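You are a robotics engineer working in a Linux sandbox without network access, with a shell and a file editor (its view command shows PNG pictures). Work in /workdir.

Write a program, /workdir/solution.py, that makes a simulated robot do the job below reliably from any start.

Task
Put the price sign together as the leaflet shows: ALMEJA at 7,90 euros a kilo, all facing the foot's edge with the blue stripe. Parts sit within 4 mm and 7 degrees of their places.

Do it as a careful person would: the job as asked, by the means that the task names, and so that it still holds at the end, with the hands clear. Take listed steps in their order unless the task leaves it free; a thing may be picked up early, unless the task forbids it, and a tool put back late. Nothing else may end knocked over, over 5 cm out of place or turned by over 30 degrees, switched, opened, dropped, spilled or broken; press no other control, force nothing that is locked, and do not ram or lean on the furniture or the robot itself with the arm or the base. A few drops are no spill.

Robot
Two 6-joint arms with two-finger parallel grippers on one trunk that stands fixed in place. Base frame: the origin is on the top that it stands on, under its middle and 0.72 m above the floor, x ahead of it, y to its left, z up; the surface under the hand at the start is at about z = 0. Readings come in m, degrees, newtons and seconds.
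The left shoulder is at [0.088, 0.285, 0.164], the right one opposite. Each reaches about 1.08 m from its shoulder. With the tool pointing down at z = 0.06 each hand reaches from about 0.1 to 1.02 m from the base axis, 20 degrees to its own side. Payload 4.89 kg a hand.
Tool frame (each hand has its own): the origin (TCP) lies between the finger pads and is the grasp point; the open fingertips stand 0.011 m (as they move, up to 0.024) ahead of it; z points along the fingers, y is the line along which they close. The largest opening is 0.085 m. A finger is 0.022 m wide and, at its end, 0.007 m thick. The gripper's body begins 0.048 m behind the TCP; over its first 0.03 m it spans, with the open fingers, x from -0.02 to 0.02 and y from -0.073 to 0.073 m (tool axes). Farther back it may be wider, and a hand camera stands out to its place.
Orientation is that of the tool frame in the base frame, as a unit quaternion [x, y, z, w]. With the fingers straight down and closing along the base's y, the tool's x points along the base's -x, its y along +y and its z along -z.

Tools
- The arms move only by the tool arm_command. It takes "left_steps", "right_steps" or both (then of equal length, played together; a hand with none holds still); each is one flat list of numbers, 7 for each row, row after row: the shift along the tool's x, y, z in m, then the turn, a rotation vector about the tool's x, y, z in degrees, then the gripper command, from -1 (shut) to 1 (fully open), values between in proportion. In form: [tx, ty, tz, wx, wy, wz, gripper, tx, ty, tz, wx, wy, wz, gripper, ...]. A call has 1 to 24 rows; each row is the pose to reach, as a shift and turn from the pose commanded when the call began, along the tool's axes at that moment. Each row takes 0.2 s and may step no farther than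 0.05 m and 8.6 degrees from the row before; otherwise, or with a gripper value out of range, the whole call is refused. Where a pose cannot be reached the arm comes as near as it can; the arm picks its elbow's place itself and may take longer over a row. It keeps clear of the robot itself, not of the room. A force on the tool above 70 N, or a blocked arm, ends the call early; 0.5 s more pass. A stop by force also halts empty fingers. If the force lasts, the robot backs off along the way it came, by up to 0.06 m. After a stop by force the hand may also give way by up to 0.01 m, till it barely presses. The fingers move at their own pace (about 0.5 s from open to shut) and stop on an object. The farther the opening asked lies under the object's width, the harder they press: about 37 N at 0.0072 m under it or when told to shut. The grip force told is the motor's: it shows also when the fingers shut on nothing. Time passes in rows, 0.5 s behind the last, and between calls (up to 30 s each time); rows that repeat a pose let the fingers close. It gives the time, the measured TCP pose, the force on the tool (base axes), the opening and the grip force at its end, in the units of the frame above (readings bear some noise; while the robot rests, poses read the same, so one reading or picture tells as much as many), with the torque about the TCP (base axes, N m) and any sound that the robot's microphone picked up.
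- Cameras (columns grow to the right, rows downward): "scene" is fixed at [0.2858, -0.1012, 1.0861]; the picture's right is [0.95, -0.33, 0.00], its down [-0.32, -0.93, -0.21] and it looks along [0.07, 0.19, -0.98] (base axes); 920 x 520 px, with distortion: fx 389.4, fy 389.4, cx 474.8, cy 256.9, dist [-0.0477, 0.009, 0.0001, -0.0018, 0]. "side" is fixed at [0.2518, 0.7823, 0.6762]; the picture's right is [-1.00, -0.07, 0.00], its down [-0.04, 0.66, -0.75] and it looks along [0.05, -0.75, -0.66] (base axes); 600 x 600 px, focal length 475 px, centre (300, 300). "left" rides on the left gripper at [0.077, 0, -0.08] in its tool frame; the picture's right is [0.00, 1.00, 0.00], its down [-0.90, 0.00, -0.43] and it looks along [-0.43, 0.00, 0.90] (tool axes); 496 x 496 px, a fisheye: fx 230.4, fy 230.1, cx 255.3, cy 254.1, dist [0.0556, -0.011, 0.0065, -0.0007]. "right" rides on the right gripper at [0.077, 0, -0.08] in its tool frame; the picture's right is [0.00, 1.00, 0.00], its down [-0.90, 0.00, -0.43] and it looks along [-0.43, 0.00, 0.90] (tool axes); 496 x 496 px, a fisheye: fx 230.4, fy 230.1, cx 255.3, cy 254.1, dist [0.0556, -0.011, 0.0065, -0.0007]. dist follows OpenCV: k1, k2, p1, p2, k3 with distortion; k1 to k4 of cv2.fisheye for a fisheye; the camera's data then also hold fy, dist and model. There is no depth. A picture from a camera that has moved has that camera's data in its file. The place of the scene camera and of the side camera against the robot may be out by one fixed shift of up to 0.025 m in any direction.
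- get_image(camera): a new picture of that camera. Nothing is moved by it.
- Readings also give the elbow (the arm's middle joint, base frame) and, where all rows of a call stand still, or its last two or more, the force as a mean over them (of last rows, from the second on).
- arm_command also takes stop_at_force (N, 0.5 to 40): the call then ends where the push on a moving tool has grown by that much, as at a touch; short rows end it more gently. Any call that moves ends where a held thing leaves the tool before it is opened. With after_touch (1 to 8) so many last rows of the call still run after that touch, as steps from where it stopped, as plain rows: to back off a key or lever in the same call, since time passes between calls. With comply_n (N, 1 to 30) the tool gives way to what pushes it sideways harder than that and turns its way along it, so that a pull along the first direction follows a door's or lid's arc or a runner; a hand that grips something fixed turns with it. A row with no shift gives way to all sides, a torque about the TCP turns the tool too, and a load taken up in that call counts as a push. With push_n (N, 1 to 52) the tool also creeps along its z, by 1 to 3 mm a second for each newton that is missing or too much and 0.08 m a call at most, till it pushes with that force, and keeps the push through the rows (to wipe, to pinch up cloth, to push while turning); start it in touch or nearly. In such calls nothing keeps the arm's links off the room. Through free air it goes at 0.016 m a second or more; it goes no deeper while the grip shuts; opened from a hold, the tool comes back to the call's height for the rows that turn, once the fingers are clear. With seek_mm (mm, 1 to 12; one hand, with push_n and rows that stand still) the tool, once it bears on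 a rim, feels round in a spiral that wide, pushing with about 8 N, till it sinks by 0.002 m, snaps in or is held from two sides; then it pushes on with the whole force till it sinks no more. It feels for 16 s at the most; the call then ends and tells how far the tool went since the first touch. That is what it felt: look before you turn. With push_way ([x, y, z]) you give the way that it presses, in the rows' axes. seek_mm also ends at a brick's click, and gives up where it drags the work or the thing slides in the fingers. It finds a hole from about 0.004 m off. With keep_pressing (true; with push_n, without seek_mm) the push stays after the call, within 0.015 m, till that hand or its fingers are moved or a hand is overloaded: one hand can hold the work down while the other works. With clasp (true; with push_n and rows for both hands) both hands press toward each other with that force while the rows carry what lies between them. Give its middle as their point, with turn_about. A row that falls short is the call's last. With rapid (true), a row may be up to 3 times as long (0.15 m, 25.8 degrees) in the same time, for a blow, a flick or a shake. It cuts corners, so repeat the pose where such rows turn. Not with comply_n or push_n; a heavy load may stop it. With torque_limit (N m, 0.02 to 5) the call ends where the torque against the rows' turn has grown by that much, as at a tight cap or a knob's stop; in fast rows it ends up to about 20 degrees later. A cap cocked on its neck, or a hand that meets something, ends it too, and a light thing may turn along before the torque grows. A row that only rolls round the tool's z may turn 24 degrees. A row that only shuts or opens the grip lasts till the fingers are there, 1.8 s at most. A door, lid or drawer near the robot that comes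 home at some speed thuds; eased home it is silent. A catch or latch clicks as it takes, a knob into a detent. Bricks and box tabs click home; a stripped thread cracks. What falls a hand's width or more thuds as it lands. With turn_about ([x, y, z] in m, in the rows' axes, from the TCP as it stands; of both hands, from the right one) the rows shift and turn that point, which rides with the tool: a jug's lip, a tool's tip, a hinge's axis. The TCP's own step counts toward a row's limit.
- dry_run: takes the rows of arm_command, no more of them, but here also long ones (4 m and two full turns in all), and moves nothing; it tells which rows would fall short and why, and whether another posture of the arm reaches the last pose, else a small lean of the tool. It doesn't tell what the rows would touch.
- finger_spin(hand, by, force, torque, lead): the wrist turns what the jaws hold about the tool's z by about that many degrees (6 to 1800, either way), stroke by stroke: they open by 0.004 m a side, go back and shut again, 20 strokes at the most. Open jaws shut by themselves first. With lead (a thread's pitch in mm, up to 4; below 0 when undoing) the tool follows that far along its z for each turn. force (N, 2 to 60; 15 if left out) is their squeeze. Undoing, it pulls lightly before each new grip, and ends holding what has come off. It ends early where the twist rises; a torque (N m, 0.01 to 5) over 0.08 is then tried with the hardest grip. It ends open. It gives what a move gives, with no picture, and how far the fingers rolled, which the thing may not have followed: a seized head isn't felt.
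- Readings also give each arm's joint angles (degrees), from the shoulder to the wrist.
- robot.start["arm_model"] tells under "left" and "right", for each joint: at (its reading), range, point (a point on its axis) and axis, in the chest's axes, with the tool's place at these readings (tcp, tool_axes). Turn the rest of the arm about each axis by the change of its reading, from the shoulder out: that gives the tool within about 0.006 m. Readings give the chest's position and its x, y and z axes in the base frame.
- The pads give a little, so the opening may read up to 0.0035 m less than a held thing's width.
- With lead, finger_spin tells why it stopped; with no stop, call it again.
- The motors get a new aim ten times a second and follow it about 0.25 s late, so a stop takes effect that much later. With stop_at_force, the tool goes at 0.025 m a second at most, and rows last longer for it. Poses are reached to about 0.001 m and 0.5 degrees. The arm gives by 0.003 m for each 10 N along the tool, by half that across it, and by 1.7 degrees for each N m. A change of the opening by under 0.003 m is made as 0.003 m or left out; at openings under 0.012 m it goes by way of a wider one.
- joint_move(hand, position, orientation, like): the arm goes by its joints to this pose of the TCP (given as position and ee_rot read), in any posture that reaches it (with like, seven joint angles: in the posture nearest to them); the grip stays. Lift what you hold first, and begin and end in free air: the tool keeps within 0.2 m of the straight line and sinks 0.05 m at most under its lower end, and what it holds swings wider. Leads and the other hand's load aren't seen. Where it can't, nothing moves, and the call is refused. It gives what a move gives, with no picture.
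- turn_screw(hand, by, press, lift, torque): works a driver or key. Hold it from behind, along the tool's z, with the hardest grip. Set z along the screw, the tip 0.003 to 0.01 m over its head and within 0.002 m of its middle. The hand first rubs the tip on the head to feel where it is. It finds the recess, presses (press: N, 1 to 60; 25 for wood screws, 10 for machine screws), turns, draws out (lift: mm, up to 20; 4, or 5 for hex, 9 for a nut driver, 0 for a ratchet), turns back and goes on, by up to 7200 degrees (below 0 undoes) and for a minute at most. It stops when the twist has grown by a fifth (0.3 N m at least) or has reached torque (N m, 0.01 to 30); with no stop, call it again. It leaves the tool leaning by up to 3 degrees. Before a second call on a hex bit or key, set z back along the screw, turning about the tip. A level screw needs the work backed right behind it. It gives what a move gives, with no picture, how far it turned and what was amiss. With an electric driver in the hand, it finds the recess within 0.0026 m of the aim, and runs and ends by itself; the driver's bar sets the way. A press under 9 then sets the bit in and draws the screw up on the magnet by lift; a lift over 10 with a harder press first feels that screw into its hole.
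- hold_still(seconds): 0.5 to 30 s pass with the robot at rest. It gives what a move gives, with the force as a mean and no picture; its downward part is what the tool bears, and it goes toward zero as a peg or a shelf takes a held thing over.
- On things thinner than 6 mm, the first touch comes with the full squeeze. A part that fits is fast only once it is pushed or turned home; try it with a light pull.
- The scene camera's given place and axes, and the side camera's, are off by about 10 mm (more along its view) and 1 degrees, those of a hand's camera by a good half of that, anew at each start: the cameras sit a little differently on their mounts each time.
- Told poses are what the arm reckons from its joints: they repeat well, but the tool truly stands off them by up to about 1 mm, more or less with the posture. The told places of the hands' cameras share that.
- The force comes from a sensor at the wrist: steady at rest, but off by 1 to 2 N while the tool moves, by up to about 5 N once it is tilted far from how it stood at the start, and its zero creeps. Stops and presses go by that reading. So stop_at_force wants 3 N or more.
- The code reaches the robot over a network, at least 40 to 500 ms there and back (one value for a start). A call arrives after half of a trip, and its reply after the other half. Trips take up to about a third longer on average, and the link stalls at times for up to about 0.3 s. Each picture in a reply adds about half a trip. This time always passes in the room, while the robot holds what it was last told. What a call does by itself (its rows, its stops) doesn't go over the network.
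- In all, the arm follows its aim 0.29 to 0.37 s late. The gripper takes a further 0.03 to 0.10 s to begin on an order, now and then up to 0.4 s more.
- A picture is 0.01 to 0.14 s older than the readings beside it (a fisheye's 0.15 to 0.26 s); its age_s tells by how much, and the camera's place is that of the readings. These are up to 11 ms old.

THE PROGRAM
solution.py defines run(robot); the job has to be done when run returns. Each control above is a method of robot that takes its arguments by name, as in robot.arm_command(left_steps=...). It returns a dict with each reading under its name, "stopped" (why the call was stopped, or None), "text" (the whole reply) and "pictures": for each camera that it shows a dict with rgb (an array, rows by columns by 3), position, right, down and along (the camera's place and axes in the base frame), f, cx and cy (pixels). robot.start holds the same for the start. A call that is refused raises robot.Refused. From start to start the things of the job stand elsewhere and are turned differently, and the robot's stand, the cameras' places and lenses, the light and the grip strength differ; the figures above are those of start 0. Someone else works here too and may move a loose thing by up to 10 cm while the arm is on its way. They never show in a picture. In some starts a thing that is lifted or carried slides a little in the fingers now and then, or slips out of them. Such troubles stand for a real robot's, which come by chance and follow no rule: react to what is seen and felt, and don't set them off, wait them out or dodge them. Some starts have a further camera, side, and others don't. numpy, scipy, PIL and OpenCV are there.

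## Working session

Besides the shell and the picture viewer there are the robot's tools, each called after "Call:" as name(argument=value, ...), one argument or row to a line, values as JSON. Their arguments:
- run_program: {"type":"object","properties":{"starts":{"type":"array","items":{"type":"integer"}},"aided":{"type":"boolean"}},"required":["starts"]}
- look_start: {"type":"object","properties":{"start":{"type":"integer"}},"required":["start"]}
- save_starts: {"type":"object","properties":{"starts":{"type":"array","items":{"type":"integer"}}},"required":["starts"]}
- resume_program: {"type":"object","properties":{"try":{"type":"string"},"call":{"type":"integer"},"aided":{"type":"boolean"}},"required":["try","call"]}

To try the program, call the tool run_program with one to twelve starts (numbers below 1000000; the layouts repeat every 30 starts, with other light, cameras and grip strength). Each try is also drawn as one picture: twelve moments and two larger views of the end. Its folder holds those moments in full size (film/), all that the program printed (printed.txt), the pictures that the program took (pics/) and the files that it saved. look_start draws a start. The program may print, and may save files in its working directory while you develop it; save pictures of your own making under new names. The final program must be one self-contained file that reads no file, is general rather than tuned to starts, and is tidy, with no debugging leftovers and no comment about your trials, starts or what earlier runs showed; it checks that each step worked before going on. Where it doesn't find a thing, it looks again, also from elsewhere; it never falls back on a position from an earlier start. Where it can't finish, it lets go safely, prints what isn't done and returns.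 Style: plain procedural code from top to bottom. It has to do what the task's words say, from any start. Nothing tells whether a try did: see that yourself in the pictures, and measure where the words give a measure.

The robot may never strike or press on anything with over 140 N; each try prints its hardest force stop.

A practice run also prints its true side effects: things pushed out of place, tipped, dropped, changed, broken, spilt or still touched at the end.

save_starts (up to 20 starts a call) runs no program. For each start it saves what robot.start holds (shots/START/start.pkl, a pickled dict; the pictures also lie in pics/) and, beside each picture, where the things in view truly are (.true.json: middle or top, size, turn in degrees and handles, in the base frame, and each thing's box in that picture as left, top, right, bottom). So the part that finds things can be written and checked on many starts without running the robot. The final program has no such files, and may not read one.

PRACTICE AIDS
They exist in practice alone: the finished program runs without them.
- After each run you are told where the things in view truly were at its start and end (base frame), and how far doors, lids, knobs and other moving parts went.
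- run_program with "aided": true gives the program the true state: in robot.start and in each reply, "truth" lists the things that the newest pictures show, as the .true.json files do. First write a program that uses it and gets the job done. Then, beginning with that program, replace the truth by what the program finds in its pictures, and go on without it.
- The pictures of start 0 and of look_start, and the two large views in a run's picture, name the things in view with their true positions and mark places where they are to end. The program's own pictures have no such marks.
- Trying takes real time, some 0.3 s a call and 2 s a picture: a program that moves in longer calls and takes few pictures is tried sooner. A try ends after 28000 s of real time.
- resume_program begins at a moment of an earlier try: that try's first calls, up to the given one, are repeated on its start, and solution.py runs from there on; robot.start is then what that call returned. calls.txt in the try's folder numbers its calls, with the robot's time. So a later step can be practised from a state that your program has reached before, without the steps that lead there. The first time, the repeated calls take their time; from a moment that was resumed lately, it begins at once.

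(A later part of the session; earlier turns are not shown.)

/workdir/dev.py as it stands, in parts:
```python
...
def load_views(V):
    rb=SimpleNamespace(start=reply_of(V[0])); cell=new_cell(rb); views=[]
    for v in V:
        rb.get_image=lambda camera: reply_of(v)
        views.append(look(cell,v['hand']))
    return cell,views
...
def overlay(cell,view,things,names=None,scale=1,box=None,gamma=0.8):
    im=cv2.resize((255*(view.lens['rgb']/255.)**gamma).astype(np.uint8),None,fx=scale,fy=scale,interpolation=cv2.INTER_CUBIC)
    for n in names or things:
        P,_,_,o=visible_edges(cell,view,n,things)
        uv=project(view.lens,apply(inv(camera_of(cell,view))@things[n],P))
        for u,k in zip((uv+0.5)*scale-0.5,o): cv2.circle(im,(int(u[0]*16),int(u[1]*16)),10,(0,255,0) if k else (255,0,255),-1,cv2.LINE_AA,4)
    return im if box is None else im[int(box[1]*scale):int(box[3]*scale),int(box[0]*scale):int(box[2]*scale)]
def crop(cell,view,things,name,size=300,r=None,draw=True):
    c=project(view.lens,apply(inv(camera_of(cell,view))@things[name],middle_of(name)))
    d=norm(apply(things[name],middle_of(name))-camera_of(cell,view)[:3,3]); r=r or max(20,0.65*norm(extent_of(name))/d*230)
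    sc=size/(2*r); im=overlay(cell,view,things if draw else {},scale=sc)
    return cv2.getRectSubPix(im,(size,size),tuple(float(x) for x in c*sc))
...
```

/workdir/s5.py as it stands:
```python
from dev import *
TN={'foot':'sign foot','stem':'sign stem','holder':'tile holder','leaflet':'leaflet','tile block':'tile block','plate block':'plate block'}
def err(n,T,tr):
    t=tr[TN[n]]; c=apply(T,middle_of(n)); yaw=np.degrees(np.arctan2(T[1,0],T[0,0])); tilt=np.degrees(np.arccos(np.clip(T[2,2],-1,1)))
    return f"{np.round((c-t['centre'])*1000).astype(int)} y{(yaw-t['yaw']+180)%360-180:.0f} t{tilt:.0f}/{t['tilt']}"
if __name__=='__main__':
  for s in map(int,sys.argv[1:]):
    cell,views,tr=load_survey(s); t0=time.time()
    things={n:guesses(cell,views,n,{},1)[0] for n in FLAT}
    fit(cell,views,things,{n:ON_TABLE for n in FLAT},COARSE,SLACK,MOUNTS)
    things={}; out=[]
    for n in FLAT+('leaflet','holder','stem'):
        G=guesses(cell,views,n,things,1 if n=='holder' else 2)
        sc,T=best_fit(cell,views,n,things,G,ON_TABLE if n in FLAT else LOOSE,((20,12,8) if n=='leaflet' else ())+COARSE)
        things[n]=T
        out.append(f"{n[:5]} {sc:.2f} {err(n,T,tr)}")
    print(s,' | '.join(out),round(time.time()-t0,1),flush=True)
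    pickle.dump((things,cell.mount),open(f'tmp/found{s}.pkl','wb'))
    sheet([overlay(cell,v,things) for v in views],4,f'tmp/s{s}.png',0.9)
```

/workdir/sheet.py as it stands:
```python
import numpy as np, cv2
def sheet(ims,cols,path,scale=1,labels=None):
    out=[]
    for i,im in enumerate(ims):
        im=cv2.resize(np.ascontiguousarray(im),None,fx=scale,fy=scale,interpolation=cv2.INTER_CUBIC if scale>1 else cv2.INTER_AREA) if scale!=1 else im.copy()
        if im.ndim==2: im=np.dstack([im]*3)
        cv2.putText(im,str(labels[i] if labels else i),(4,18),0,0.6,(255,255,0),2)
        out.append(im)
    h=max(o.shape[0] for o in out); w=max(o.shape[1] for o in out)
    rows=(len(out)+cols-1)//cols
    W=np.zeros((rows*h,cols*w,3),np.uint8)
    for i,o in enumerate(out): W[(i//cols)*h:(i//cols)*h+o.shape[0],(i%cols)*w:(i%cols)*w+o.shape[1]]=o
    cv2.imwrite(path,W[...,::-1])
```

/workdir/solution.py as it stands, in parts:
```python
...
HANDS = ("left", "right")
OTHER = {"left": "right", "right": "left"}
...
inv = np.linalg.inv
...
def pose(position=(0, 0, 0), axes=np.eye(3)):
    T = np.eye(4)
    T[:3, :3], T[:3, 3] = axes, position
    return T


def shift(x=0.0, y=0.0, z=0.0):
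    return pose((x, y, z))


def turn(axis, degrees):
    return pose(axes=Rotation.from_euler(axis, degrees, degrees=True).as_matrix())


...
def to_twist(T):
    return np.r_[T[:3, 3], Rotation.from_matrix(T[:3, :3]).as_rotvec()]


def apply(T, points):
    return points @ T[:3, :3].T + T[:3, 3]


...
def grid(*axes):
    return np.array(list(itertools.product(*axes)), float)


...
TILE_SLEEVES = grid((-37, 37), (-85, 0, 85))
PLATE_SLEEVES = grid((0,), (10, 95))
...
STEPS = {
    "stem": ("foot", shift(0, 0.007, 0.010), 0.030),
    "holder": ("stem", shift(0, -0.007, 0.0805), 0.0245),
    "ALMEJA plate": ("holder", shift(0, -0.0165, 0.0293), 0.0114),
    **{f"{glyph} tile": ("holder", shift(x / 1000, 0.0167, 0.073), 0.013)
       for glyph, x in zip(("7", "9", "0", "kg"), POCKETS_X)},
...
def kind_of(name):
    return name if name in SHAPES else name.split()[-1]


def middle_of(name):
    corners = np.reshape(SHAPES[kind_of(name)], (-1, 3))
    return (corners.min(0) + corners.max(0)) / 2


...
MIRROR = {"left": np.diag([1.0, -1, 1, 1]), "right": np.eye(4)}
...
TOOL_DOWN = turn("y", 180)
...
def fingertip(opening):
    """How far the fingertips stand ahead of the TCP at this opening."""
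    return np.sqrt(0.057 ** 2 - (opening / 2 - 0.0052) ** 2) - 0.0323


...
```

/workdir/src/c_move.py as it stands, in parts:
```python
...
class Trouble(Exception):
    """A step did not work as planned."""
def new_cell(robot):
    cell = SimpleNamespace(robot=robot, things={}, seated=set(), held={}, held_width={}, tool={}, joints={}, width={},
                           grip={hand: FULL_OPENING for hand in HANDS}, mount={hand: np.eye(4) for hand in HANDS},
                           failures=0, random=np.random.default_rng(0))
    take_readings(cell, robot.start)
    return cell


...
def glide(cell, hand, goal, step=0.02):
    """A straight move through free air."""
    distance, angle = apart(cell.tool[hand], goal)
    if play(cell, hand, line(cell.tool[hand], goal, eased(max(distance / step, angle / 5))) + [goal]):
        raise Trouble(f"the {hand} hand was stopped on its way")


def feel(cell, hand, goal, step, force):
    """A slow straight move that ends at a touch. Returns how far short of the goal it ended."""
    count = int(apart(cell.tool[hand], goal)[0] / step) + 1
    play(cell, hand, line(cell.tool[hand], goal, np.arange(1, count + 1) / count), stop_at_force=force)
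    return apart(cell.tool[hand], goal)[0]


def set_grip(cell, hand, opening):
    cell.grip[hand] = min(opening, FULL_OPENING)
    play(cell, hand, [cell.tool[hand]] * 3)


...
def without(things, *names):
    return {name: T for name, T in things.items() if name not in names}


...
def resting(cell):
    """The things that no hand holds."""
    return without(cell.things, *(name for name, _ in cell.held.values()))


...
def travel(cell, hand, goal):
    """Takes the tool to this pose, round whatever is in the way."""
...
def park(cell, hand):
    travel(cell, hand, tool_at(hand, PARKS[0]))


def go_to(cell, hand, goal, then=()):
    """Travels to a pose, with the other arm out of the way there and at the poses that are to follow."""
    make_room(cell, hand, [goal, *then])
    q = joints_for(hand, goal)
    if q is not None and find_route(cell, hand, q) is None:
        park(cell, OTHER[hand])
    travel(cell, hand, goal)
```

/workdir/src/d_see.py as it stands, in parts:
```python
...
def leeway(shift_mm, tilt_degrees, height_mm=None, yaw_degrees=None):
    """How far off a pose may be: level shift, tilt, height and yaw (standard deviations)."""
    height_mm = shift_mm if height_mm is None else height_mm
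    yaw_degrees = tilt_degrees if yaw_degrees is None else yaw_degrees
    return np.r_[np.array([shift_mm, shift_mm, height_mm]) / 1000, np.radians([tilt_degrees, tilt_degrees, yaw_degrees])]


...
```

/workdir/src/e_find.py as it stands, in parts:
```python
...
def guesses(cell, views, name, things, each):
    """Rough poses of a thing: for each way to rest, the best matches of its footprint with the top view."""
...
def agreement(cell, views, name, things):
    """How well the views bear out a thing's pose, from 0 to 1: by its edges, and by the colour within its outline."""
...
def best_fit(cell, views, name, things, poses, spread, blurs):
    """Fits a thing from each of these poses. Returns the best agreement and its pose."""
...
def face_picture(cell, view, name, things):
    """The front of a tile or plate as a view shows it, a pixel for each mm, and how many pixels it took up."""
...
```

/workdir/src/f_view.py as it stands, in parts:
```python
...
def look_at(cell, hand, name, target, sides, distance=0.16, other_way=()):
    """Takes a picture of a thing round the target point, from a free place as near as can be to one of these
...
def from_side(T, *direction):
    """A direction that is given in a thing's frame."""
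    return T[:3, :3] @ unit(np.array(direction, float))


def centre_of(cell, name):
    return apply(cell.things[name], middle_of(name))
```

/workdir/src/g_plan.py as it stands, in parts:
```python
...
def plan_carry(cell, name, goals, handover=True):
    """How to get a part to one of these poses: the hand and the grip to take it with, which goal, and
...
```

```bash
cd /workdir && cat > src/h_survey.py <<'E'


# ---------------------------------------------------------------- taking stock

SURVEY = [shift(x, y, 0.32) @ turn("z", yaw) @ TOOL_DOWN
          for x, y, yaw in ((0.44, -0.33, 70), (0.30, -0.04, 0), (0.27, -0.12, -100), (0.42, -0.36, -55))]
FOUND = 0.42            # the agreement from which a thing counts as seen
SNUG = leeway(1.5, 2)
IN_SLEEVE = leeway(1.5, 5, 1, 2)


def look_over_table(cell):
    """Pictures of the whole table from above, by both hands."""
    views = []
    for hand in HANDS[::-1]:
        park(cell, OTHER[hand])
        for T in SURVEY:
            travel(cell, hand, MIRROR[hand] @ T @ MIRROR[hand])
            views.append(look(cell, hand))
    park(cell, HANDS[0])
    return views


def locate(cell, views, name, poses, spread, blurs):
    """Notes a thing at the best of these poses if the views bear that out. Tells whether they do."""
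    score, T = best_fit(cell, views, name, resting(cell), poses, spread, blurs)
    note("locate", name, score, len(poses))
    if score > FOUND:
        cell.things[name] = T
    return score > FOUND


def search(cell, views, name, last_known):
    """Looks for a thing where it was last seen and all over the table."""
    kind = kind_of(name)
    poses = guesses(cell, views, name, resting(cell), 1 if kind == "holder" else 2)
    poses += [last_known[name]] if name in last_known else []
    return locate(cell, views, name, poses, ON_TABLE if kind in FLAT else LOOSE, (20, 12, 8) * (kind == "leaflet") + COARSE)


def place_of(cell, name):
    """Where a part belongs, given where the part that takes it truly is."""
    parent, place, _ = STEPS[name]
    return cell.things[parent] @ place


def survey(cell):
    """Finds all things anew, and which parts sit in their places. Returns the views."""
    views = look_over_table(cell)
    last_known, in_hand = dict(cell.things), [name for name, _ in cell.held.values()]
    cell.things, cell.seated = {name: last_known[name] for name in in_hand}, {"foot"}
    if not last_known:
        for name in FLAT:
            last_known[name] = guesses(cell, views, name, last_known, 1)[0]
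        fit(cell, views, last_known, dict.fromkeys(FLAT, ON_TABLE), COARSE, SLACK, MOUNTS)
    for name in (*FLAT, "leaflet"):
        if not search(cell, views, name, last_known):
            cell.things = {**last_known, **cell.things}
            raise Trouble(f"the {name} is not to be seen")

    for name, (parent, _, _) in STEPS.items():
        if parent in cell.seated and name in cell.placed and name not in in_hand:
            if locate(cell, views, name, [place_of(cell, name)], leeway(2, 3), (2.5, *FINE)):
                cell.seated.add(name)
    if "holder" not in cell.things:
        search(cell, views, "holder", last_known)
    for index, (x, y) in enumerate(PLATE_SLEEVES / 1000):
        for name in {"yellow plate", "ALMEJA plate"} - set(cell.things):
            locate(cell, views, name, [cell.things["plate block"] @ shift(x, y, 0.009)], IN_SLEEVE, (2.5, *FINE))
    if cell.things["tile block"][0, 1] < 0:
        cell.things["tile block"] = cell.things["tile block"] @ turn("z", 180)
    for index, (x, y) in enumerate(TILE_SLEEVES / 1000):
        poses = [cell.things["tile block"] @ shift(x, y, 0.011)]
        if "kg tile" in cell.things or not locate(cell, views, "kg tile", poses, IN_SLEEVE, (2.5, *FINE)):
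            locate(cell, views, f"unread {index} tile", poses, IN_SLEEVE, (2.5, *FINE))
    if "stem" not in cell.things:
        search(cell, views, "stem", last_known)
    return views


def leeways_for(names, spread):
    return {name: leeway(5, 0.01, 0.5, 3) if name in FLAT else spread for name in names}


def calibrate(cell, views):
    """Close looks from several sides, with the views from above, tell how the cameras sit on the hands."""
    views = list(views)
    for hand in HANDS:
        park(cell, OTHER[hand])
        for side in (-1, 1):
            views.append(look_at(cell, hand, "foot", centre_of(cell, "foot"), [(side, 0, 1.2)]))
    names = without(cell.things, "leaflet")
    fit(cell, views, cell.things, leeways_for(names, SNUG), (4, 2.5, *FINE), SLACK, MOUNTS)
    return views


def read_tiles(cell):
    """Looks at the fronts of the tiles in their block and names each by its figure."""
    block = cell.things["tile block"]
    hand = "left" if block[1, 3] > 0 else "right"
    park(cell, OTHER[hand])
    for y in (-0.06, 0.04):
        view = look_at(cell, hand, "tile block", apply(block, np.array([0, y, 0.05])), [from_side(block, 0, -1, 0.9)], 0.2)
        tiles = [name for name in resting(cell) if kind_of(name) == "tile"]
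        fit(cell, [view], cell.things, leeways_for(tiles + ["tile block"], SNUG), FINE, SLACK)
        note("faces", [face_picture(cell, view, name, cell.things) for name in tiles])
E
cat > src/i_do.py <<'E'


# ---------------------------------------------------------------- handling

STEM_TURNS = [pose(middle_of("stem")) @ turn("x", over) @ turn("z", about) @ pose(-middle_of("stem"))
              for over, about in grid((0, 180), (0, 180))]
IN_HAND = leeway(5, 8)


def refit(cell, views, leeways, blurs):
    """Fits things to these views, and keeps what is known of the holds in step."""
    fit(cell, views, cell.things, leeways, blurs, SLACK)
    for hand, (name, _) in cell.held.items():
        cell.held[hand] = name, inv(cell.tool[hand]) @ cell.things[name]


def confirm(cell, views, name):
    score = agreement(cell, views, name, cell.things)
    note("confirm", name, score)
    if score < 0.3:
        raise Trouble(f"the {name} is not where it should be")


def close_on(cell, hand, name, grip):
    """From the stand-off, goes in and shuts the fingers on a part."""
    tool = cell.things[name] @ grip.pose
    glide(cell, hand, tool @ shift(z=-0.03))
    short = feel(cell, hand, tool, 0.004, 5)
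    if short > 0.003:
        glide(cell, hand, tool @ shift(z=-STAND_OFF))
        raise Trouble(f"the {hand} hand met something on its way to the {name}")
    set_grip(cell, hand, 0)
    note("closed", name, short, cell.width[hand], grip.width)
    if not -0.0035 < cell.width[hand] - grip.width < 0.003:
        set_grip(cell, hand, max(grip.width, cell.width[hand]) + PLAY)
        glide(cell, hand, tool @ shift(z=-STAND_OFF))
        raise Trouble(f"the {hand} hand did not get the {name}")
    cell.held_width[hand] = cell.width[hand]


def let_go(cell, hand):
    """Opens the fingers and backs away."""
    del cell.held[hand]
    set_grip(cell, hand, cell.held_width[hand] + PLAY)
    glide(cell, hand, cell.tool[hand] @ shift(z=-STAND_OFF), 0.012)


def pick_up(cell, hand, name, grip):
    tool = cell.things[name] @ grip.pose
    cell.seated.discard(name)
    set_grip(cell, hand, grip.width + PLAY)
    go_to(cell, hand, tool @ shift(z=-STAND_OFF), [tool, shift(z=RISE) @ tool])
    views = [look(cell, hand)]
    refit(cell, views, {name: leeway(1.5, 2, 0.7)}, (2.5, *FINE))
    confirm(cell, views, name)
    close_on(cell, hand, name, grip)
    cell.held[hand] = name, inv(grip.pose)
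    if feel(cell, hand, shift(z=0.02) @ cell.tool[hand], 0.004, 15) > 0.004:
        let_go(cell, hand)
        raise Trouble(f"the {name} does not come free")
    glide(cell, hand, shift(z=RISE - 0.02) @ cell.tool[hand])


def hand_over(cell, giver, name, plan):
    """The other hand takes the part in the air."""
    taker, grip = OTHER[giver], plan.second_grip
    go_to(cell, giver, plan.meeting @ plan.grip.pose)
    set_grip(cell, taker, grip.width + PLAY)
    travel(cell, taker, plan.meeting @ grip.pose @ shift(z=-STAND_OFF))
    views = [look(cell, hand) for hand in HANDS]
    refit(cell, views, {name: IN_HAND}, (6, 4, 2.5, *FINE))
    confirm(cell, views, name)
    close_on(cell, taker, name, grip)
    cell.held[taker] = name, inv(cell.tool[taker]) @ cell.things[name]
    let_go(cell, giver)
    park(cell, giver)


def fetch(cell, name, goals):
    """Gets a part into a hand, in a grip that suits one of these poses. Returns the hand and which pose it is."""
    plan = plan_carry(cell, name, goals)
    if plan is None:
        raise Trouble(f"there is no free grip on the {name}")
    note("plan", name, plan, cell.things[name], goals[plan.goal])
    if plan.hand not in cell.held:
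        pick_up(cell, plan.hand, name, plan.grip)
    if plan.second_grip is None:
        return plan.hand, plan.goal
    hand_over(cell, plan.hand, name, plan)
    return OTHER[plan.hand], plan.goal


def put_in(cell, hand, name):
    """Brings the held part over its place, lines it up under the other hand's eye, and sets it in."""
    parent, _, depth = STEPS[name]
    watcher = OTHER[hand]

    def over_place(height):
        return place_of(cell, name) @ shift(z=height) @ inv(cell.held[hand][1])

    def measure(views, spread, blurs):
        refit(cell, views, {**leeways_for(cell.seated, SNUG), name: spread}, blurs)
        confirm(cell, views, name)
        confirm(cell, views, parent)

    way = [over_place(height) for height in (0, RISE)] + [over_place(0) @ shift(z=-STAND_OFF)]
    go_to(cell, hand, way[1], way)
    mouth = apply(place_of(cell, name), np.array([0, 0, 0.015]))
    sides = [[from_side(cell.things["foot"], x, y, 0.7) for y in (-1, 1)] for x in (-0.6, 0.6)]
    views = [look_at(cell, watcher, parent, mouth, sides[0], 0.18, way), look(cell, hand)]
    measure(views, IN_HAND, (6, 4, 2.5, *FINE))
    note("high", name, to_twist(inv(place_of(cell, name)) @ cell.things[name]))

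    glide(cell, hand, over_place(RISE))
    if feel(cell, hand, over_place(depth + 0.006), 0.005, 4) > 0.003:
        raise Trouble(f"the {name} met something above its place")
    views = [look(cell, watcher), look(cell, hand), look_at(cell, watcher, parent, mouth, sides[1], 0.18, way)]
    measure(views, SNUG, (2.5, *FINE))
    note("low", name, to_twist(inv(place_of(cell, name)) @ cell.things[name]))
    glide(cell, hand, over_place(depth + 0.004))
    short = feel(cell, hand, over_place(-0.003), 0.002, 4)
    note("in", name, short, to_twist(inv(place_of(cell, name)) @ cell.things[name]))
    if short > 0.006:
        glide(cell, hand, over_place(RISE))
        raise Trouble(f"the {name} did not go in")
    cell.placed.add(name)
    let_go(cell, hand)
    cell.seated.add(name)
    views = [look(cell, watcher), look(cell, hand)]
    measure(views, SNUG, (2.5, *FINE))
    note("done", name, to_twist(inv(place_of(cell, name)) @ cell.things[name]))


def assemble(cell, name):
    turns = STEM_TURNS if name == "stem" else [np.eye(4)]
    hand, goal = fetch(cell, name, [place_of(cell, name) @ T for T in turns])
    cell.held[hand] = name, cell.held[hand][1] @ inv(turns[goal])
    cell.things[name] = cell.tool[hand] @ cell.held[hand][1]
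    put_in(cell, hand, name)


def run(robot):
    cell = new_cell(robot)
    for hand in HANDS:
        glide(cell, hand, shift(z=max(0, 0.34 - cell.tool[hand][2, 3])) @ cell.tool[hand])
    calibrate(cell, survey(cell))
    read_tiles(cell)
    for g, k in zip(("0", "2", "4", "7", "9"), (0, 2, 3, 4, 5)):
        cell.things[f"{g} tile"] = cell.things.pop(f"unread {k} tile")
    for name in STEPS:
        assemble(cell, name)
    for hand in HANDS:
        park(cell, hand)
E
sed -i 's/things={}, seated=set(), held={}/things={}, placed=set(), seated=set(), held={}/' src/c_move.py
cat > tmp/devtail.py <<'E'


# ======== dev only
import pickle, time, traceback
LOG=[]; CELL=[]; NP=[0]; NCALL=[0]
def _fmt(a):
    if isinstance(a,float): return f"{a:.4g}"
    if isinstance(a,np.ndarray) and a.shape==(6,): return str(np.round(np.r_[a[:3]*1000,np.degrees(a[3:])],1).tolist())
    return str(a)
def _grip(g,T):
    t=T@g.pose; return f"w{g.width*1000:.0f} at{np.round(apply(g.pose,np.array([0,0,fingertip(g.width)]))*1000).astype(int)} lean{np.degrees(np.arccos(-t[2,2])):.0f}"
def note(tag,*a):
    if tag=='faces': LOG.append((tag,a)); return
    if tag=='plan':
        n,p,T,G=a; print(f'#{NCALL[0]} plan',n,p.hand,_grip(p.grip,T),'=>' if p.second_grip else '->',_grip(p.second_grip or p.grip,G)); return
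    print(f'#{NCALL[0]}',tag,*map(_fmt,a))
_look=look
def look(cell,hand):
    v=_look(cell,hand); v.n=NP[0]; NP[0]+=1
    ok,buf=cv2.imencode('.png',v.lens['rgb']); 
    LOG.append(('view',dict(n=v.n,hand=hand,png=buf,cam={k:x for k,x in v.lens.items() if k!='rgb'},tool=dict(cell.tool),joints=dict(cell.joints),width=dict(cell.width),robot=v.robot)))
    return v
_fit=fit
def fit(cell,views,things,leeways,blurs,slack=None,mounts=None):
    before=dict(things); m=dict(cell.mount); s=[v.slack for v in views]
    _fit(cell,views,things,leeways,blurs,slack,mounts)
    if things is cell.things or mounts is not None:
        LOG.append(('fit',dict(call=NCALL[0],views=[v.n for v in views],before=before,after=dict(things),leeways=leeways,blurs=blurs,mount0=m,mount=dict(cell.mount),slack0=s,slack=[v.slack for v in views],held=dict(cell.held))))
class Proxy:
    def __init__(s,r): s.r=r; s.start=r.start; s.Refused=r.Refused
    def __getattr__(s,k):
        def f(**kw):
            r=getattr(s.r,k)(**kw); NCALL[0]+=1
            if r.get('stopped') or 'ound' in r['text'] and 'heard' in r['text'].lower(): print(f'#{NCALL[0]} STOP',r.get('stopped'))
            LOG.append(('call',dict(n=NCALL[0],k=k,kw={a:b for a,b in kw.items() if 'steps' not in a},text=r['text'],truth=r.get('truth') if k=='get_image' else None)))
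            return r
        return f
_run=run
def run(robot):
    t=time.process_time()
    try: _run(Proxy(robot))
    except Exception: print(traceback.format_exc()[-900:])
    print('cpu',round(time.process_time()-t),'pics',NP[0],'calls',NCALL[0])
    pickle.dump(LOG,open('log.pkl','wb'))
E
cat > build.sh <<'E'
cd /workdir; cat src/*.py tmp/devtail.py > solution.py; python -c "import solution"
E
sh build.sh; df -h /workdir | tail -1; grep -n "tile holder" all_truth.txt | head -40 | cut -c1-150
```

```text
/dev/vda        252G  2.0G   80G   3% /
12:    tile holder [0.208, -0.255, 0.039] [0.182, 0.048, 0.086] -61.0 59 [-0.012, 0.091]
24:    tile holder [0.227, -0.22, 0.043] [0.182, 0.048, 0.086] 112.0 0 [0.0, 0.086]
39:    tile holder [0.245, -0.303, 0.036] [0.182, 0.048, 0.086] -93.0 82 [0.007, 0.066]
51:    tile holder [0.056, -0.231, 0.017] [0.182, 0.048, 0.086] -92.0 127 [-0.028, 0.062]
65:    tile holder [0.202, -0.247, 0.053] [0.182, 0.048, 0.086] -44.0 0 [0.01, 0.096]
79:    tile holder [0.215, -0.122, 0.043] [0.182, 0.048, 0.086] 22.0 0 [0.0, 0.086]
93:    tile holder [0.145, -0.233, 0.043] [0.182, 0.048, 0.086] -75.0 0 [0.0, 0.086]
107:    tile holder [0.235, -0.312, 0.024] [0.182, 0.048, 0.086] 88.0 91 [-0.001, 0.048]
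122:    tile holder [0.181, -0.263, 0.028] [0.182, 0.048, 0.086] 41.0 74 [-0.007, 0.063]
137:    tile holder [0.113, -0.156, 0.026] [0.182, 0.048, 0.086] 82.0 93 [-0.001, 0.052]
152:    tile holder [0.267, -0.204, 0.02] [0.182, 0.048, 0.086] -177.0 115 [-0.019, 0.06]
166:    tile holder [0.33, -0.359, 0.034] [0.182, 0.048, 0.086] -103.0 91 [0.009, 0.058]
180:    tile holder [0.252, -0.343, 0.053] [0.182, 0.048, 0.086] -135.0 0 [0.01, 0.096]
194:    tile holder [0.269, -0.316, 0.036] [0.182, 0.048, 0.086] -98.0 82 [0.007, 0.066]
207:    tile holder [0.224, -0.305, 0.055] [0.182, 0.048, 0.086] -103.0 6 [0.002, 0.107]
220:    tile holder [0.125, -0.149, 0.043] [0.182, 0.048, 0.086] 121.0 0 [0.0, 0.086]
234:    tile holder [0.145, -0.255, 0.043] [0.182, 0.048, 0.086] -76.0 0 [0.0, 0.086]
247:    tile holder [0.114, -0.185, 0.043] [0.182, 0.048, 0.086] -94.0 0 [0.0, 0.086]
261:    tile holder [0.174, -0.297, 0.043] [0.182, 0.048, 0.086] -93.0 0 [0.0, 0.086]
272:    tile holder [0.196, -0.158, 0.033] [0.182, 0.048, 0.086] -47.0 95 [-0.001, 0.067]
287:    tile holder [0.068, -0.171, 0.024] [0.182, 0.048, 0.086] 87.0 91 [-0.001, 0.048]
300:    tile holder [0.235, -0.271, 0.053] [0.182, 0.048, 0.086] 120.0 0 [0.01, 0.096]
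315:    tile holder [0.156, -0.163, 0.031] [0.182, 0.048, 0.086] 65.0 100 [-0.001, 0.062]
328:    tile holder [0.191, -0.225, 0.02] [0.182, 0.048, 0.086] -5.0 117 [-0.021, 0.061]
343:    tile holder [0.447, -0.094, 0.043] [0.182, 0.048, 0.086] -85.0 0 [0.0, 0.086]
358:    tile holder [0.212, -0.645, 0.026] [0.182, 0.048, 0.086] 136.0 94 [-0.001, 0.053]
373:    tile holder [0.547, -0.282, 0.043] [0.182, 0.048, 0.086] 84.0 0 [0.0, 0.086]
388:    tile holder [0.251, -0.298, 0.053] [0.182, 0.048, 0.086] -79.0 0 [0.01, 0.096]
402:    tile holder [0.187, -0.212, 0.043] [0.182, 0.048, 0.086] 95.0 0 [0.0, 0.086]
415:    tile holder [0.266, -0.225, 0.045] [0.182, 0.048, 0.086] -16.0 9 [-0.011, 0.102]
```

Call:
run_program(
  starts=[4],
)

```text
start 4: the program ran to its end; ended at 11 s after 5 calls; force stops 0; side effects: none; picture: runs/008_start4/film.png
truly, at the start (base frame, m): sign foot middle [0.301, -0.032, 0.02], turned -167.0 degrees; sign stem middle [0.326, -0.159, 0.006], turned -79.0 degrees; tile holder middle [0.202, -0.247, 0.053], turned -44.0 degrees; clam name plate middle [0.388, -0.316, 0.033], turned -85.0 degrees; seven tile middle [0.382, 0.134, 0.044], turned -89.0 degrees; nine tile middle [0.467, 0.135, 0.044], turned -89.0 degrees; zero tile middle [0.296, 0.207, 0.044], turned -89.0 degrees; kilo tile middle [0.381, 0.208, 0.044], turned -89.0 degrees; leaflet middle [0.605, 0.003, 0.133], turned -90.0 degrees; two tile middle [0.466, 0.209, 0.044], turned -89.0 degrees; mussel name plate middle [0.304, -0.324, 0.033], turned -85.0 degrees; plate block middle [0.294, -0.325, 0.02], turned -85.0 degrees; tile block middle [0.381, 0.171, 0.011], turned -89.0 degrees
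truly, at the end (base frame, m): sign foot middle [0.301, -0.032, 0.02], turned -167.0 degrees; sign stem middle [0.326, -0.159, 0.006], turned -79.0 degrees; tile holder middle [0.202, -0.247, 0.053], turned -44.0 degrees; clam name plate middle [0.388, -0.316, 0.033], turned -85.0 degrees; seven tile middle [0.382, 0.134, 0.044], turned -89.0 degrees; nine tile middle [0.467, 0.135, 0.044], turned -89.0 degrees; zero tile middle [0.296, 0.207, 0.044], turned -89.0 degrees; kilo tile middle [0.381, 0.208, 0.044], turned -89.0 degrees; mussel name plate middle [0.304, -0.324, 0.033], turned -85.0 degrees; plate block middle [0.294, -0.325, 0.02], turned -85.0 degrees; two tile middle [0.466, 0.209, 0.044], turned -89.0 degrees; leaflet middle [0.605, 0.003, 0.133], turned -90.0 degrees; tile block middle [0.381, 0.171, 0.011], turned -89.0 degrees
", line 1238, in run
    try: _run(Proxy(robot))
         ~~~~^^^^^^^^^^^^^^
  File "solution.py", line 1190, in run
    calibrate(cell, survey(cell))
                    ~~~~~~^^^^^^
  File "solution.py", line 987, in survey
    views = look_over_table(cell)
  File "solution.py", line 957, in look_over_table
    views.append(look(cell, hand))
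                 ~~~~^^^^^^^^^^^^
  File "solution.py", line 1216, in look
    v=_look(cell,hand); v.n=NP[0]; NP[0]+=1
  File "solution.py", line 502, in look
    picture = take_readings(cell, cell.robot.get_image(camera=hand))["pictures"][hand]
              ~~~~~~~~~~~~~^^^^^^^^^^^^^^^^^^^^^^^^^^^^^^^^^^^^^^^^^
  File "solution.py", line 289, in take_readings
    cell.tool[hand] = pose(reply[f"{hand}_position"], Rotation.from_quat(reply[f"{hand}_ee_rot"]).as_matrix())
                           ~~~~~^^^^^^^^^^^^^^^^^^^^
KeyError: 'left_position'

cpu 0 pics 0 calls 5
```

```bash
cd /workdir && sed -i 's/    picture = take_readings(cell, cell.robot.get_image(camera=hand))\["pictures"\]\[hand\]/    picture = cell.robot.get_image(camera=hand)["pictures"][hand]/' src/d_see.py && sed -i "s/text=r\['text'\]/text=r.get('text')/; s/if r.get('stopped') or .*: print/if r.get('stopped'): print/" tmp/devtail.py && sh build.sh
```

```text
(no output)
```

Call:
run_program(
  starts=[4],
  aided=true,
)

```text
start 4: the program ran to its end; ended at 174 s after 60 calls; force stops 0; side effects: ps stem is still touched; picture: runs/009_start4/film.png
truly, at the start (base frame, m): sign foot middle [0.301, -0.032, 0.02], turned -167.0 degrees; sign stem middle [0.326, -0.159, 0.006], turned -79.0 degrees; tile holder middle [0.202, -0.247, 0.053], turned -44.0 degrees; clam name plate middle [0.388, -0.316, 0.033], turned -85.0 degrees; seven tile middle [0.382, 0.134, 0.044], turned -89.0 degrees; nine tile middle [0.467, 0.135, 0.044], turned -89.0 degrees; zero tile middle [0.296, 0.207, 0.044], turned -89.0 degrees; kilo tile middle [0.381, 0.208, 0.044], turned -89.0 degrees; leaflet middle [0.605, 0.003, 0.133], turned -90.0 degrees; two tile middle [0.466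, 0.209, 0.044], turned -89.0 degrees; mussel name plate middle [0.304, -0.324, 0.033], turned -85.0 degrees; plate block middle [0.294, -0.325, 0.02], turned -85.0 degrees; tile block middle [0.381, 0.171, 0.011], turned -89.0 degrees
truly, at the end (base frame, m): sign foot middle [0.301, -0.032, 0.02], turned -167.0 degrees; sign stem middle [0.302, -0.039, 0.1], turned 14.0 degrees; tile holder middle [0.202, -0.247, 0.053], turned -44.0 degrees; clam name plate middle [0.388, -0.316, 0.033], turned -85.0 degrees; seven tile middle [0.382, 0.134, 0.044], turned -89.0 degrees; nine tile middle [0.467, 0.135, 0.044], turned -89.0 degrees; zero tile middle [0.296, 0.207, 0.044], turned -89.0 degrees; kilo tile middle [0.381, 0.208, 0.044], turned -89.0 degrees; leaflet middle [0.605, 0.003, 0.133], turned -90.0 degrees; four tile middle [0.297, 0.133, 0.044], turned -89.0 degrees; tile block middle [0.381, 0.171, 0.011], turned -89.0 degrees; two tile middle [0.466, 0.209, 0.044], turned -89.0 degrees; mussel name plate middle [0.304, -0.324, 0.033], turned -85.0 degrees; plate block middle [0.294, -0.325, 0.02], turned -85.0 degrees
#21 locate foot 0.7204 5
#21 locate tile block 0.6092 5
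#21 locate plate block 0.725 5
#21 locate leaflet 0.6869 4
#21 locate holder 0.6633 24
#21 locate ALMEJA plate 0 1
#21 locate yellow plate 0.6732 1
#21 locate ALMEJA plate 0.4035 1
#21 locate kg tile 0 1
#21 locate unread 0 tile 0.6472 1
#21 locate kg tile 0.6171 1
#21 locate unread 2 tile 0.5595 1
#21 locate unread 3 tile 0.6235 1
#21 locate unread 4 tile 0.6388 1
#21 locate unread 5 tile 0.5905 1
#21 locate stem 0.6665 10
#40 plan stem left w24 at[ 0 -2 52] lean16 -> w24 at[ 0 -2 52] lean75
#45 confirm stem 0.5153
#48 closed stem 0.001107 0.024 0.024
#56 confirm stem 0.3906
#56 confirm foot 0.6248
#56 high stem [1.0, 0.4, 67.9, 1.1, -0.7, -2.0]
Traceback (most recent call last):
  File "solution.py", line 1238, in run
    try: _run(Proxy(robot))
         ~~~~^^^^^^^^^^^^^^
  File "solution.py", line 1195, in run
    assemble(cell, name)
    ~~~~~~~~^^^^^^^^^^^^
  File "solution.py", line 1183, in assemble
    put_in(cell, hand, name)
    ~~~~~~^^^^^^^^^^^^^^^^^^
  File "solution.py", line 1161, in put_in
    views = [look(cell, watcher), look(cell, hand), look_at(cell, watcher, parent, mouth, sides[1], 0.18, way)]
                                                    ~~~~~~~^^^^^^^^^^^^^^^^^^^^^^^^^^^^^^^^^^^^^^^^^^^^^^^^^^^
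  File "solution.py", line 808, in look_at
    raise Trouble(f"the {hand} hand finds no place to look from")
<run_path>.Trouble: the right hand finds no place to look from

cpu 33 pics 19 calls 60
```

```bash
cd /workdir && cat >> dev.py <<'E'
def load_log(run):
    d=glob.glob(f'/workdir/runs/{run}*')[0] if not os.path.isdir(f'/workdir/runs/{run}') else f'/workdir/runs/{run}'
    L=pickle.load(open(d+'/log.pkl','rb')); return SimpleNamespace(all=L,views=[x for t,x in L if t=='view'],fits=[x for t,x in L if t=='fit'],calls=[x for t,x in L if t=='call'],faces=[x[0] for t,x in L if t=='faces'],dir=d)
def log_views(L,ns):
    V=[]
    for n in ns:
        v=dict(L.views[n]); v['cam']=dict(v['cam'],rgb=cv2.imdecode(v['png'],1)); V.append(v)
    return load_views(V)
def log_fit(L,k,after=True):
    f=L.fits[k]; cell,views=log_views(L,f['views']); cell.mount=dict(f['mount' if after else 'mount0']); cell.things=dict(f['after' if after else 'before']); cell.held=dict(f['held'])
    for h in cell.held: cell.held_width[h]=cell.width[h]
    for v,s in zip(views,f['slack' if after else 'slack0']): v.slack=s
    return cell,views,f
def show_fits(L,ks,name=None,size=400,cols=4,r=None,draw=True):
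    ims=[];lab=[]
    for k in ks:
        cell,views,f=log_fit(L,k); n=name or list(f['leeways'])[-1]
        for v,i in zip(views,f['views']): ims.append(crop(cell,v,cell.things,n,size,r,draw)); lab.append(f'f{k} v{i} {v.hand[0]}')
    sheet(ims,cols,'/workdir/tmp/s.png',1,lab)
def list_fits(L):
    for k,f in enumerate(L.fits): print(k,'#',f['call'],f['views'],list(f['leeways'])[-1],len(f['leeways']))
E
cat > s9.py <<'E'
from dev import *
L=load_log('009'); list_fits(L)
print([np.round(to_twist(m)*1000,1) for m in L.fits[0]['mount'].values()],[np.round(to_twist(m)*1000,1) for m in L.fits[1]['mount'].values()])
print(np.round([to_twist(s)*1000 for s in L.fits[1]['slack']],1))
ims=[]
for k in (2,3,4,5):
    cell,views,f=log_fit(L,k)
    ims+=[overlay(cell,v,cell.things) for v in views]
cell,views=log_views(L,[17,18]); ims+=[v.lens['rgb'] for v in views]
sheet(ims,4,'tmp/s.png',0.95)
sheet([np.clip(a,0,255).astype(np.uint8) for F in L.faces for a,_ in F],12,'tmp/s2.png',3,[int(b) for F in L.faces for _,b in F])
E
python s9.py
```

```text
0 # 21 [0, 1, 2, 3, 4, 5, 6, 7] plate block 3
1 # 35 [0, 1, 2, 3, 4, 5, 6, 7, 8, 9, 10, 11] stem 12
2 # 38 [12] tile block 7
3 # 40 [13] tile block 7
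4 # 45 [14] stem 1
5 # 56 [15, 16] stem 2
[array([ 4.5,  1.2,  8.4, 10.2,  8.1, -5.9]), array([-3. , -0.4, -6.3, -0.1,  4.6, -3. ])] [array([ 5.4,  2.8,  7.6, 13.9,  4.2, -4.8]), array([-2.9,  0.1, -6.5,  1.5,  4.5, -3.2])]
[[-0.2 -0.4 -0.6  0.8  0.2 -0.4]
 [ 0.   0.1 -0.   0.2  0.1  0. ]
 [ 0.4  0.8 -0.1 -1.4  0.9  0.3]
 [-0.1  0.5  0.4 -2.1 -0.6 -0.1]
 [ 0.3 -0.6 -0.5  0.3  1.  -0.1]
 [ 0.4  0.2 -0.1  0.2  0.4 -0.2]
 [-0.1  0.6  0.2 -0.7  0.8 -0.3]
 [ 0.3  0.8  0.4 -2.4  0.8  0.1]
 [-0.2 -1.1 -0.   2.2 -1.1 -0.2]
 [-0.6  0.1  0.   0.5 -1.9  0.7]
 [-0.2 -1.  -0.   1.9 -1.  -0.5]
 [ 0.   0.1  0.3  0.5  0.4  0.7]]
```

View /workdir/tmp/s.png

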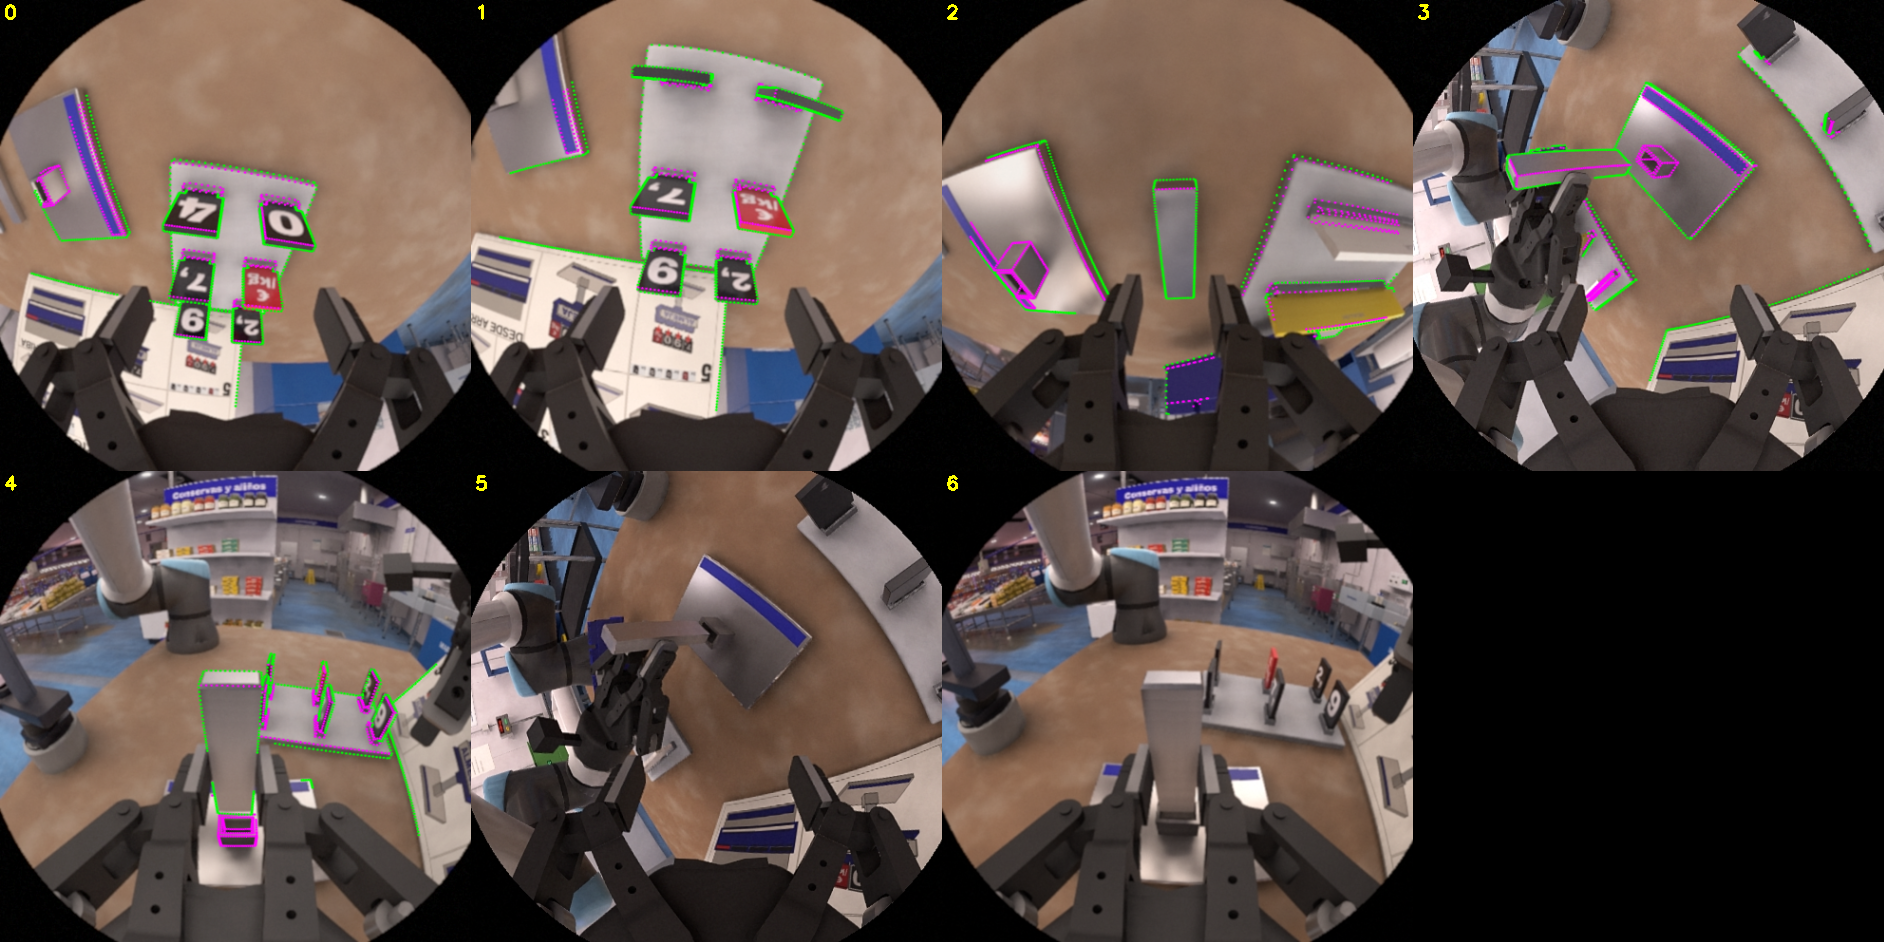

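View /workdir/tmp/s2.png

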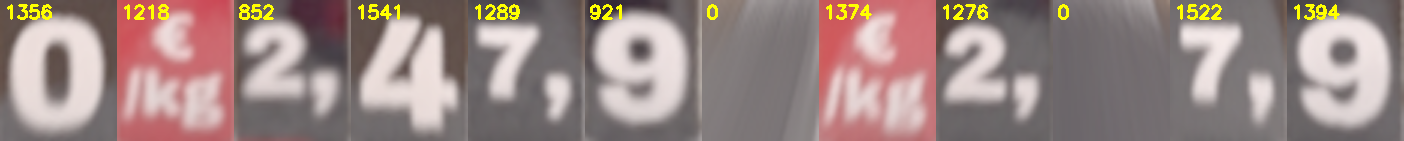

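```bash
cd /workdir && cat > s10.py <<'E'
from s5 import *
L=load_log('009')
cell,views,f=log_fit(L,1)
_,more=log_views(L,[12,13,14]); views+=more
tr={t['name']:t for c in L.calls[:45] if c['truth'] for t in c['truth']}
names=without(cell.things,'leaflet')
def rep():
    print([np.round(to_twist(m)*1000,1) for m in cell.mount.values()])
    print({n:round(cell.things[n][2,3]*1000,1) for n in names})
    print({n:np.round((centre_of(cell,n)-tr[TN[n]]['centre'])*1000,1).tolist() for n in names if n in TN})
    print('slack rms',np.round(np.std([to_twist(v.slack)*1000 for v in views],0),2),'agree',[round(agreement(cell,[v],'foot',cell.things),2) for v in views])
rep()
for v in views: v.slack=np.eye(4)
for k in range(3):
    fit(cell,views,cell.things,{n:leeway(5,0.01,5,3) if n in FLAT else leeway(5,5) for n in names},(2.5,1.5,1,0.7,0.5,0.5),None,MOUNTS); rep()
fit(cell,views,cell.things,{n:leeway(5,0.01,5,3) if n in FLAT else leeway(5,5) for n in names},(2.5,1.5,1,0.7,0.5,0.5),SLACK,MOUNTS); rep()
print(np.round([to_twist(v.slack)*1000 for v in views],1))
sheet([crop(cell,views[i],cell.things,'foot',600) for i in (8,9,10)],3,'tmp/s.png')
E
OMP_NUM_THREADS=1 python s10.py 2>&1 | sed 's/np.float64//g'
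```

```text
[array([ 5.4,  2.8,  7.6, 13.9,  4.2, -4.8]), array([-2.9,  0.1, -6.5,  1.5,  4.5, -3.2])]
{'foot': (0.3), 'tile block': (0.2), 'plate block': (0.3), 'holder': (10.0), 'yellow plate': (9.2), 'unread 0 tile': (9.7), 'kg tile': (10.7), 'unread 2 tile': (9.9), 'unread 3 tile': (10.8), 'unread 4 tile': (11.1), 'unread 5 tile': (9.7), 'stem': (6.6)}
{'foot': [-0.9, 1.2, 0.3], 'tile block': [0.4, 0.6, -0.3], 'plate block': [-0.8, 0.1, 0.3], 'holder': [-0.5, -0.5, -0.0], 'stem': [0.0, 0.2, -0.4]}
slack rms [0.26 0.56 0.27 1.22 0.8  0.34] agree [(0.37), (0.69), (0.68), (0.04), (0.21), (0.69), (0.69), (0.0), (0.53), (0.46), (0.56), (0.54), (0.24), (0.37), (0.17)]
[array([ 5.3,  2.3,  7.3, 11.4,  5.4, -5.5]), array([-3.5, -0.8, -6.9, -1.9,  6.7, -3.3])]
{'foot': (2.0), 'tile block': (2.1), 'plate block': (1.8), 'holder': (10.8), 'yellow plate': (10.6), 'unread 0 tile': (11.9), 'kg tile': (11.7), 'unread 2 tile': (12.0), 'unread 3 tile': (12.4), 'unread 4 tile': (11.7), 'unread 5 tile': (11.9), 'stem': (6.2)}
{'foot': [-0.7, 1.4, 2.0], 'tile block': [0.2, 0.2, 1.6], 'plate block': [-0.7, 1.2, 1.8], 'holder': [-0.1, 0.2, 0.8], 'stem': [-0.0, 0.2, 0.2]}
slack rms [0. 0. 0. 0. 0. 0.] agree [(0.36), (0.65), (0.61), (0.04), (0.2), (0.68), (0.64), (0.0), (0.48), (0.43), (0.52), (0.5), (0.34), (0.41), (0.17)]
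[array([ 5.3,  2.3,  7.3, 11.4,  5.4, -5.6]), array([-3.5, -0.8, -6.9, -1.9,  6.7, -3.3])]
{'foot': (2.0), 'tile block': (2.1), 'plate block': (1.8), 'holder': (10.8), 'yellow plate': (10.6), 'unread 0 tile': (11.9), 'kg tile': (11.7), 'unread 2 tile': (12.0), 'unread 3 tile': (12.4), 'unread 4 tile': (11.7), 'unread 5 tile': (11.9), 'stem': (6.2)}
{'foot': [-0.7, 1.4, 2.0], 'tile block': [0.2, 0.2, 1.6], 'plate block': [-0.7, 1.2, 1.8], 'holder': [-0.1, 0.2, 0.8], 'stem': [-0.0, 0.2, 0.2]}
slack rms [0. 0. 0. 0. 0. 0.] agree [(0.36), (0.65), (0.61), (0.04), (0.21), (0.67), (0.64), (0.0), (0.48), (0.43), (0.52), (0.5), (0.34), (0.42), (0.17)]
[array([ 5.3,  2.3,  7.3, 11.3,  5.4, -5.5]), array([-3.5, -0.8, -6.9, -1.9,  6.7, -3.3])]
{'foot': (2.0), 'tile block': (2.1), 'plate block': (1.8), 'holder': (10.8), 'yellow plate': (10.5), 'unread 0 tile': (11.9), 'kg tile': (11.7), 'unread 2 tile': (12.0), 'unread 3 tile': (12.3), 'unread 4 tile': (11.6), 'unread 5 tile': (11.9), 'stem': (6.2)}
{'foot': [-0.7, 1.4, 2.0], 'tile block': [0.2, 0.2, 1.6], 'plate block': [-0.7, 1.2, 1.8], 'holder': [-0.1, 0.2, 0.8], 'stem': [-0.0, 0.2, 0.2]}
slack rms [0. 0. 0. 0. 0. 0.] agree [(0.36), (0.65), (0.6), (0.04), (0.2), (0.68), (0.64), (0.0), (0.48), (0.43), (0.52), (0.5), (0.34), (0.41), (0.17)]
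[array([ 6. ,  3.1,  6.2, 13. ,  3.3, -4.7]), array([-3. ,  0.7, -8.3,  1.1,  4.3, -3.5])]
{'foot': (2.3), 'tile block': (1.9), 'plate block': (2.2), 'holder': (11.7), 'yellow plate': (10.8), 'unread 0 tile': (12.1), 'kg tile': (12.2), 'unread 2 tile': (12.2), 'unread 3 tile': (12.6), 'unread 4 tile': (12.2), 'unread 5 tile': (12.3), 'stem': (8.0)}
{'foot': [-1.1, 1.0, 2.3], 'tile block': [0.3, 0.7, 1.4], 'plate block': [-0.8, -0.3, 2.2], 'holder': [-0.7, -0.8, 1.7], 'stem': [0.2, -0.2, 1.2]}
slack rms [0.26 0.6  0.44 1.41 0.79 0.75] agree [(0.38), (0.69), (0.69), (0.06), (0.22), (0.69), (0.69), (0.0), (0.52), (0.47), (0.56), (0.52), (0.36), (0.45), (0.19)]
[[-0.2 -0.6 -0.7  1.1  0.4 -0.3]
 [ 0.1  0.  -0.2  0.3  0.2  0.1]
 [ 0.4  0.9 -0.1 -1.6  1.5 -0.1]
 [-0.   0.6  0.5 -2.4 -0.5 -0.2]
 [ 0.2 -0.5 -0.7  0.4  0.8 -0.5]
 [ 0.1  0.3 -0.5  0.3  0.2 -0.8]
 [-0.1  0.7 -0.2 -0.5  0.5 -0.4]
 [ 0.2  1.1  0.2 -2.4  0.6 -0. ]
 [-0.7 -0.6 -0.2  2.  -1.4 -0.8]
 [ 0.  -0.1  0.1  1.  -0.7  0.2]
 [-0.  -0.7  0.2  1.9 -1.4 -0.5]
 [-0.3 -0.3  0.4  0.7 -0.3  0.9]
 [ 0.3 -0.1 -0.3  0.5  1.  -0.4]
 [ 0.1  0.2  0.7  0.5 -0.5  0.5]
 [-0.2 -0.9  0.7 -1.9 -0.5  2.2]]
```

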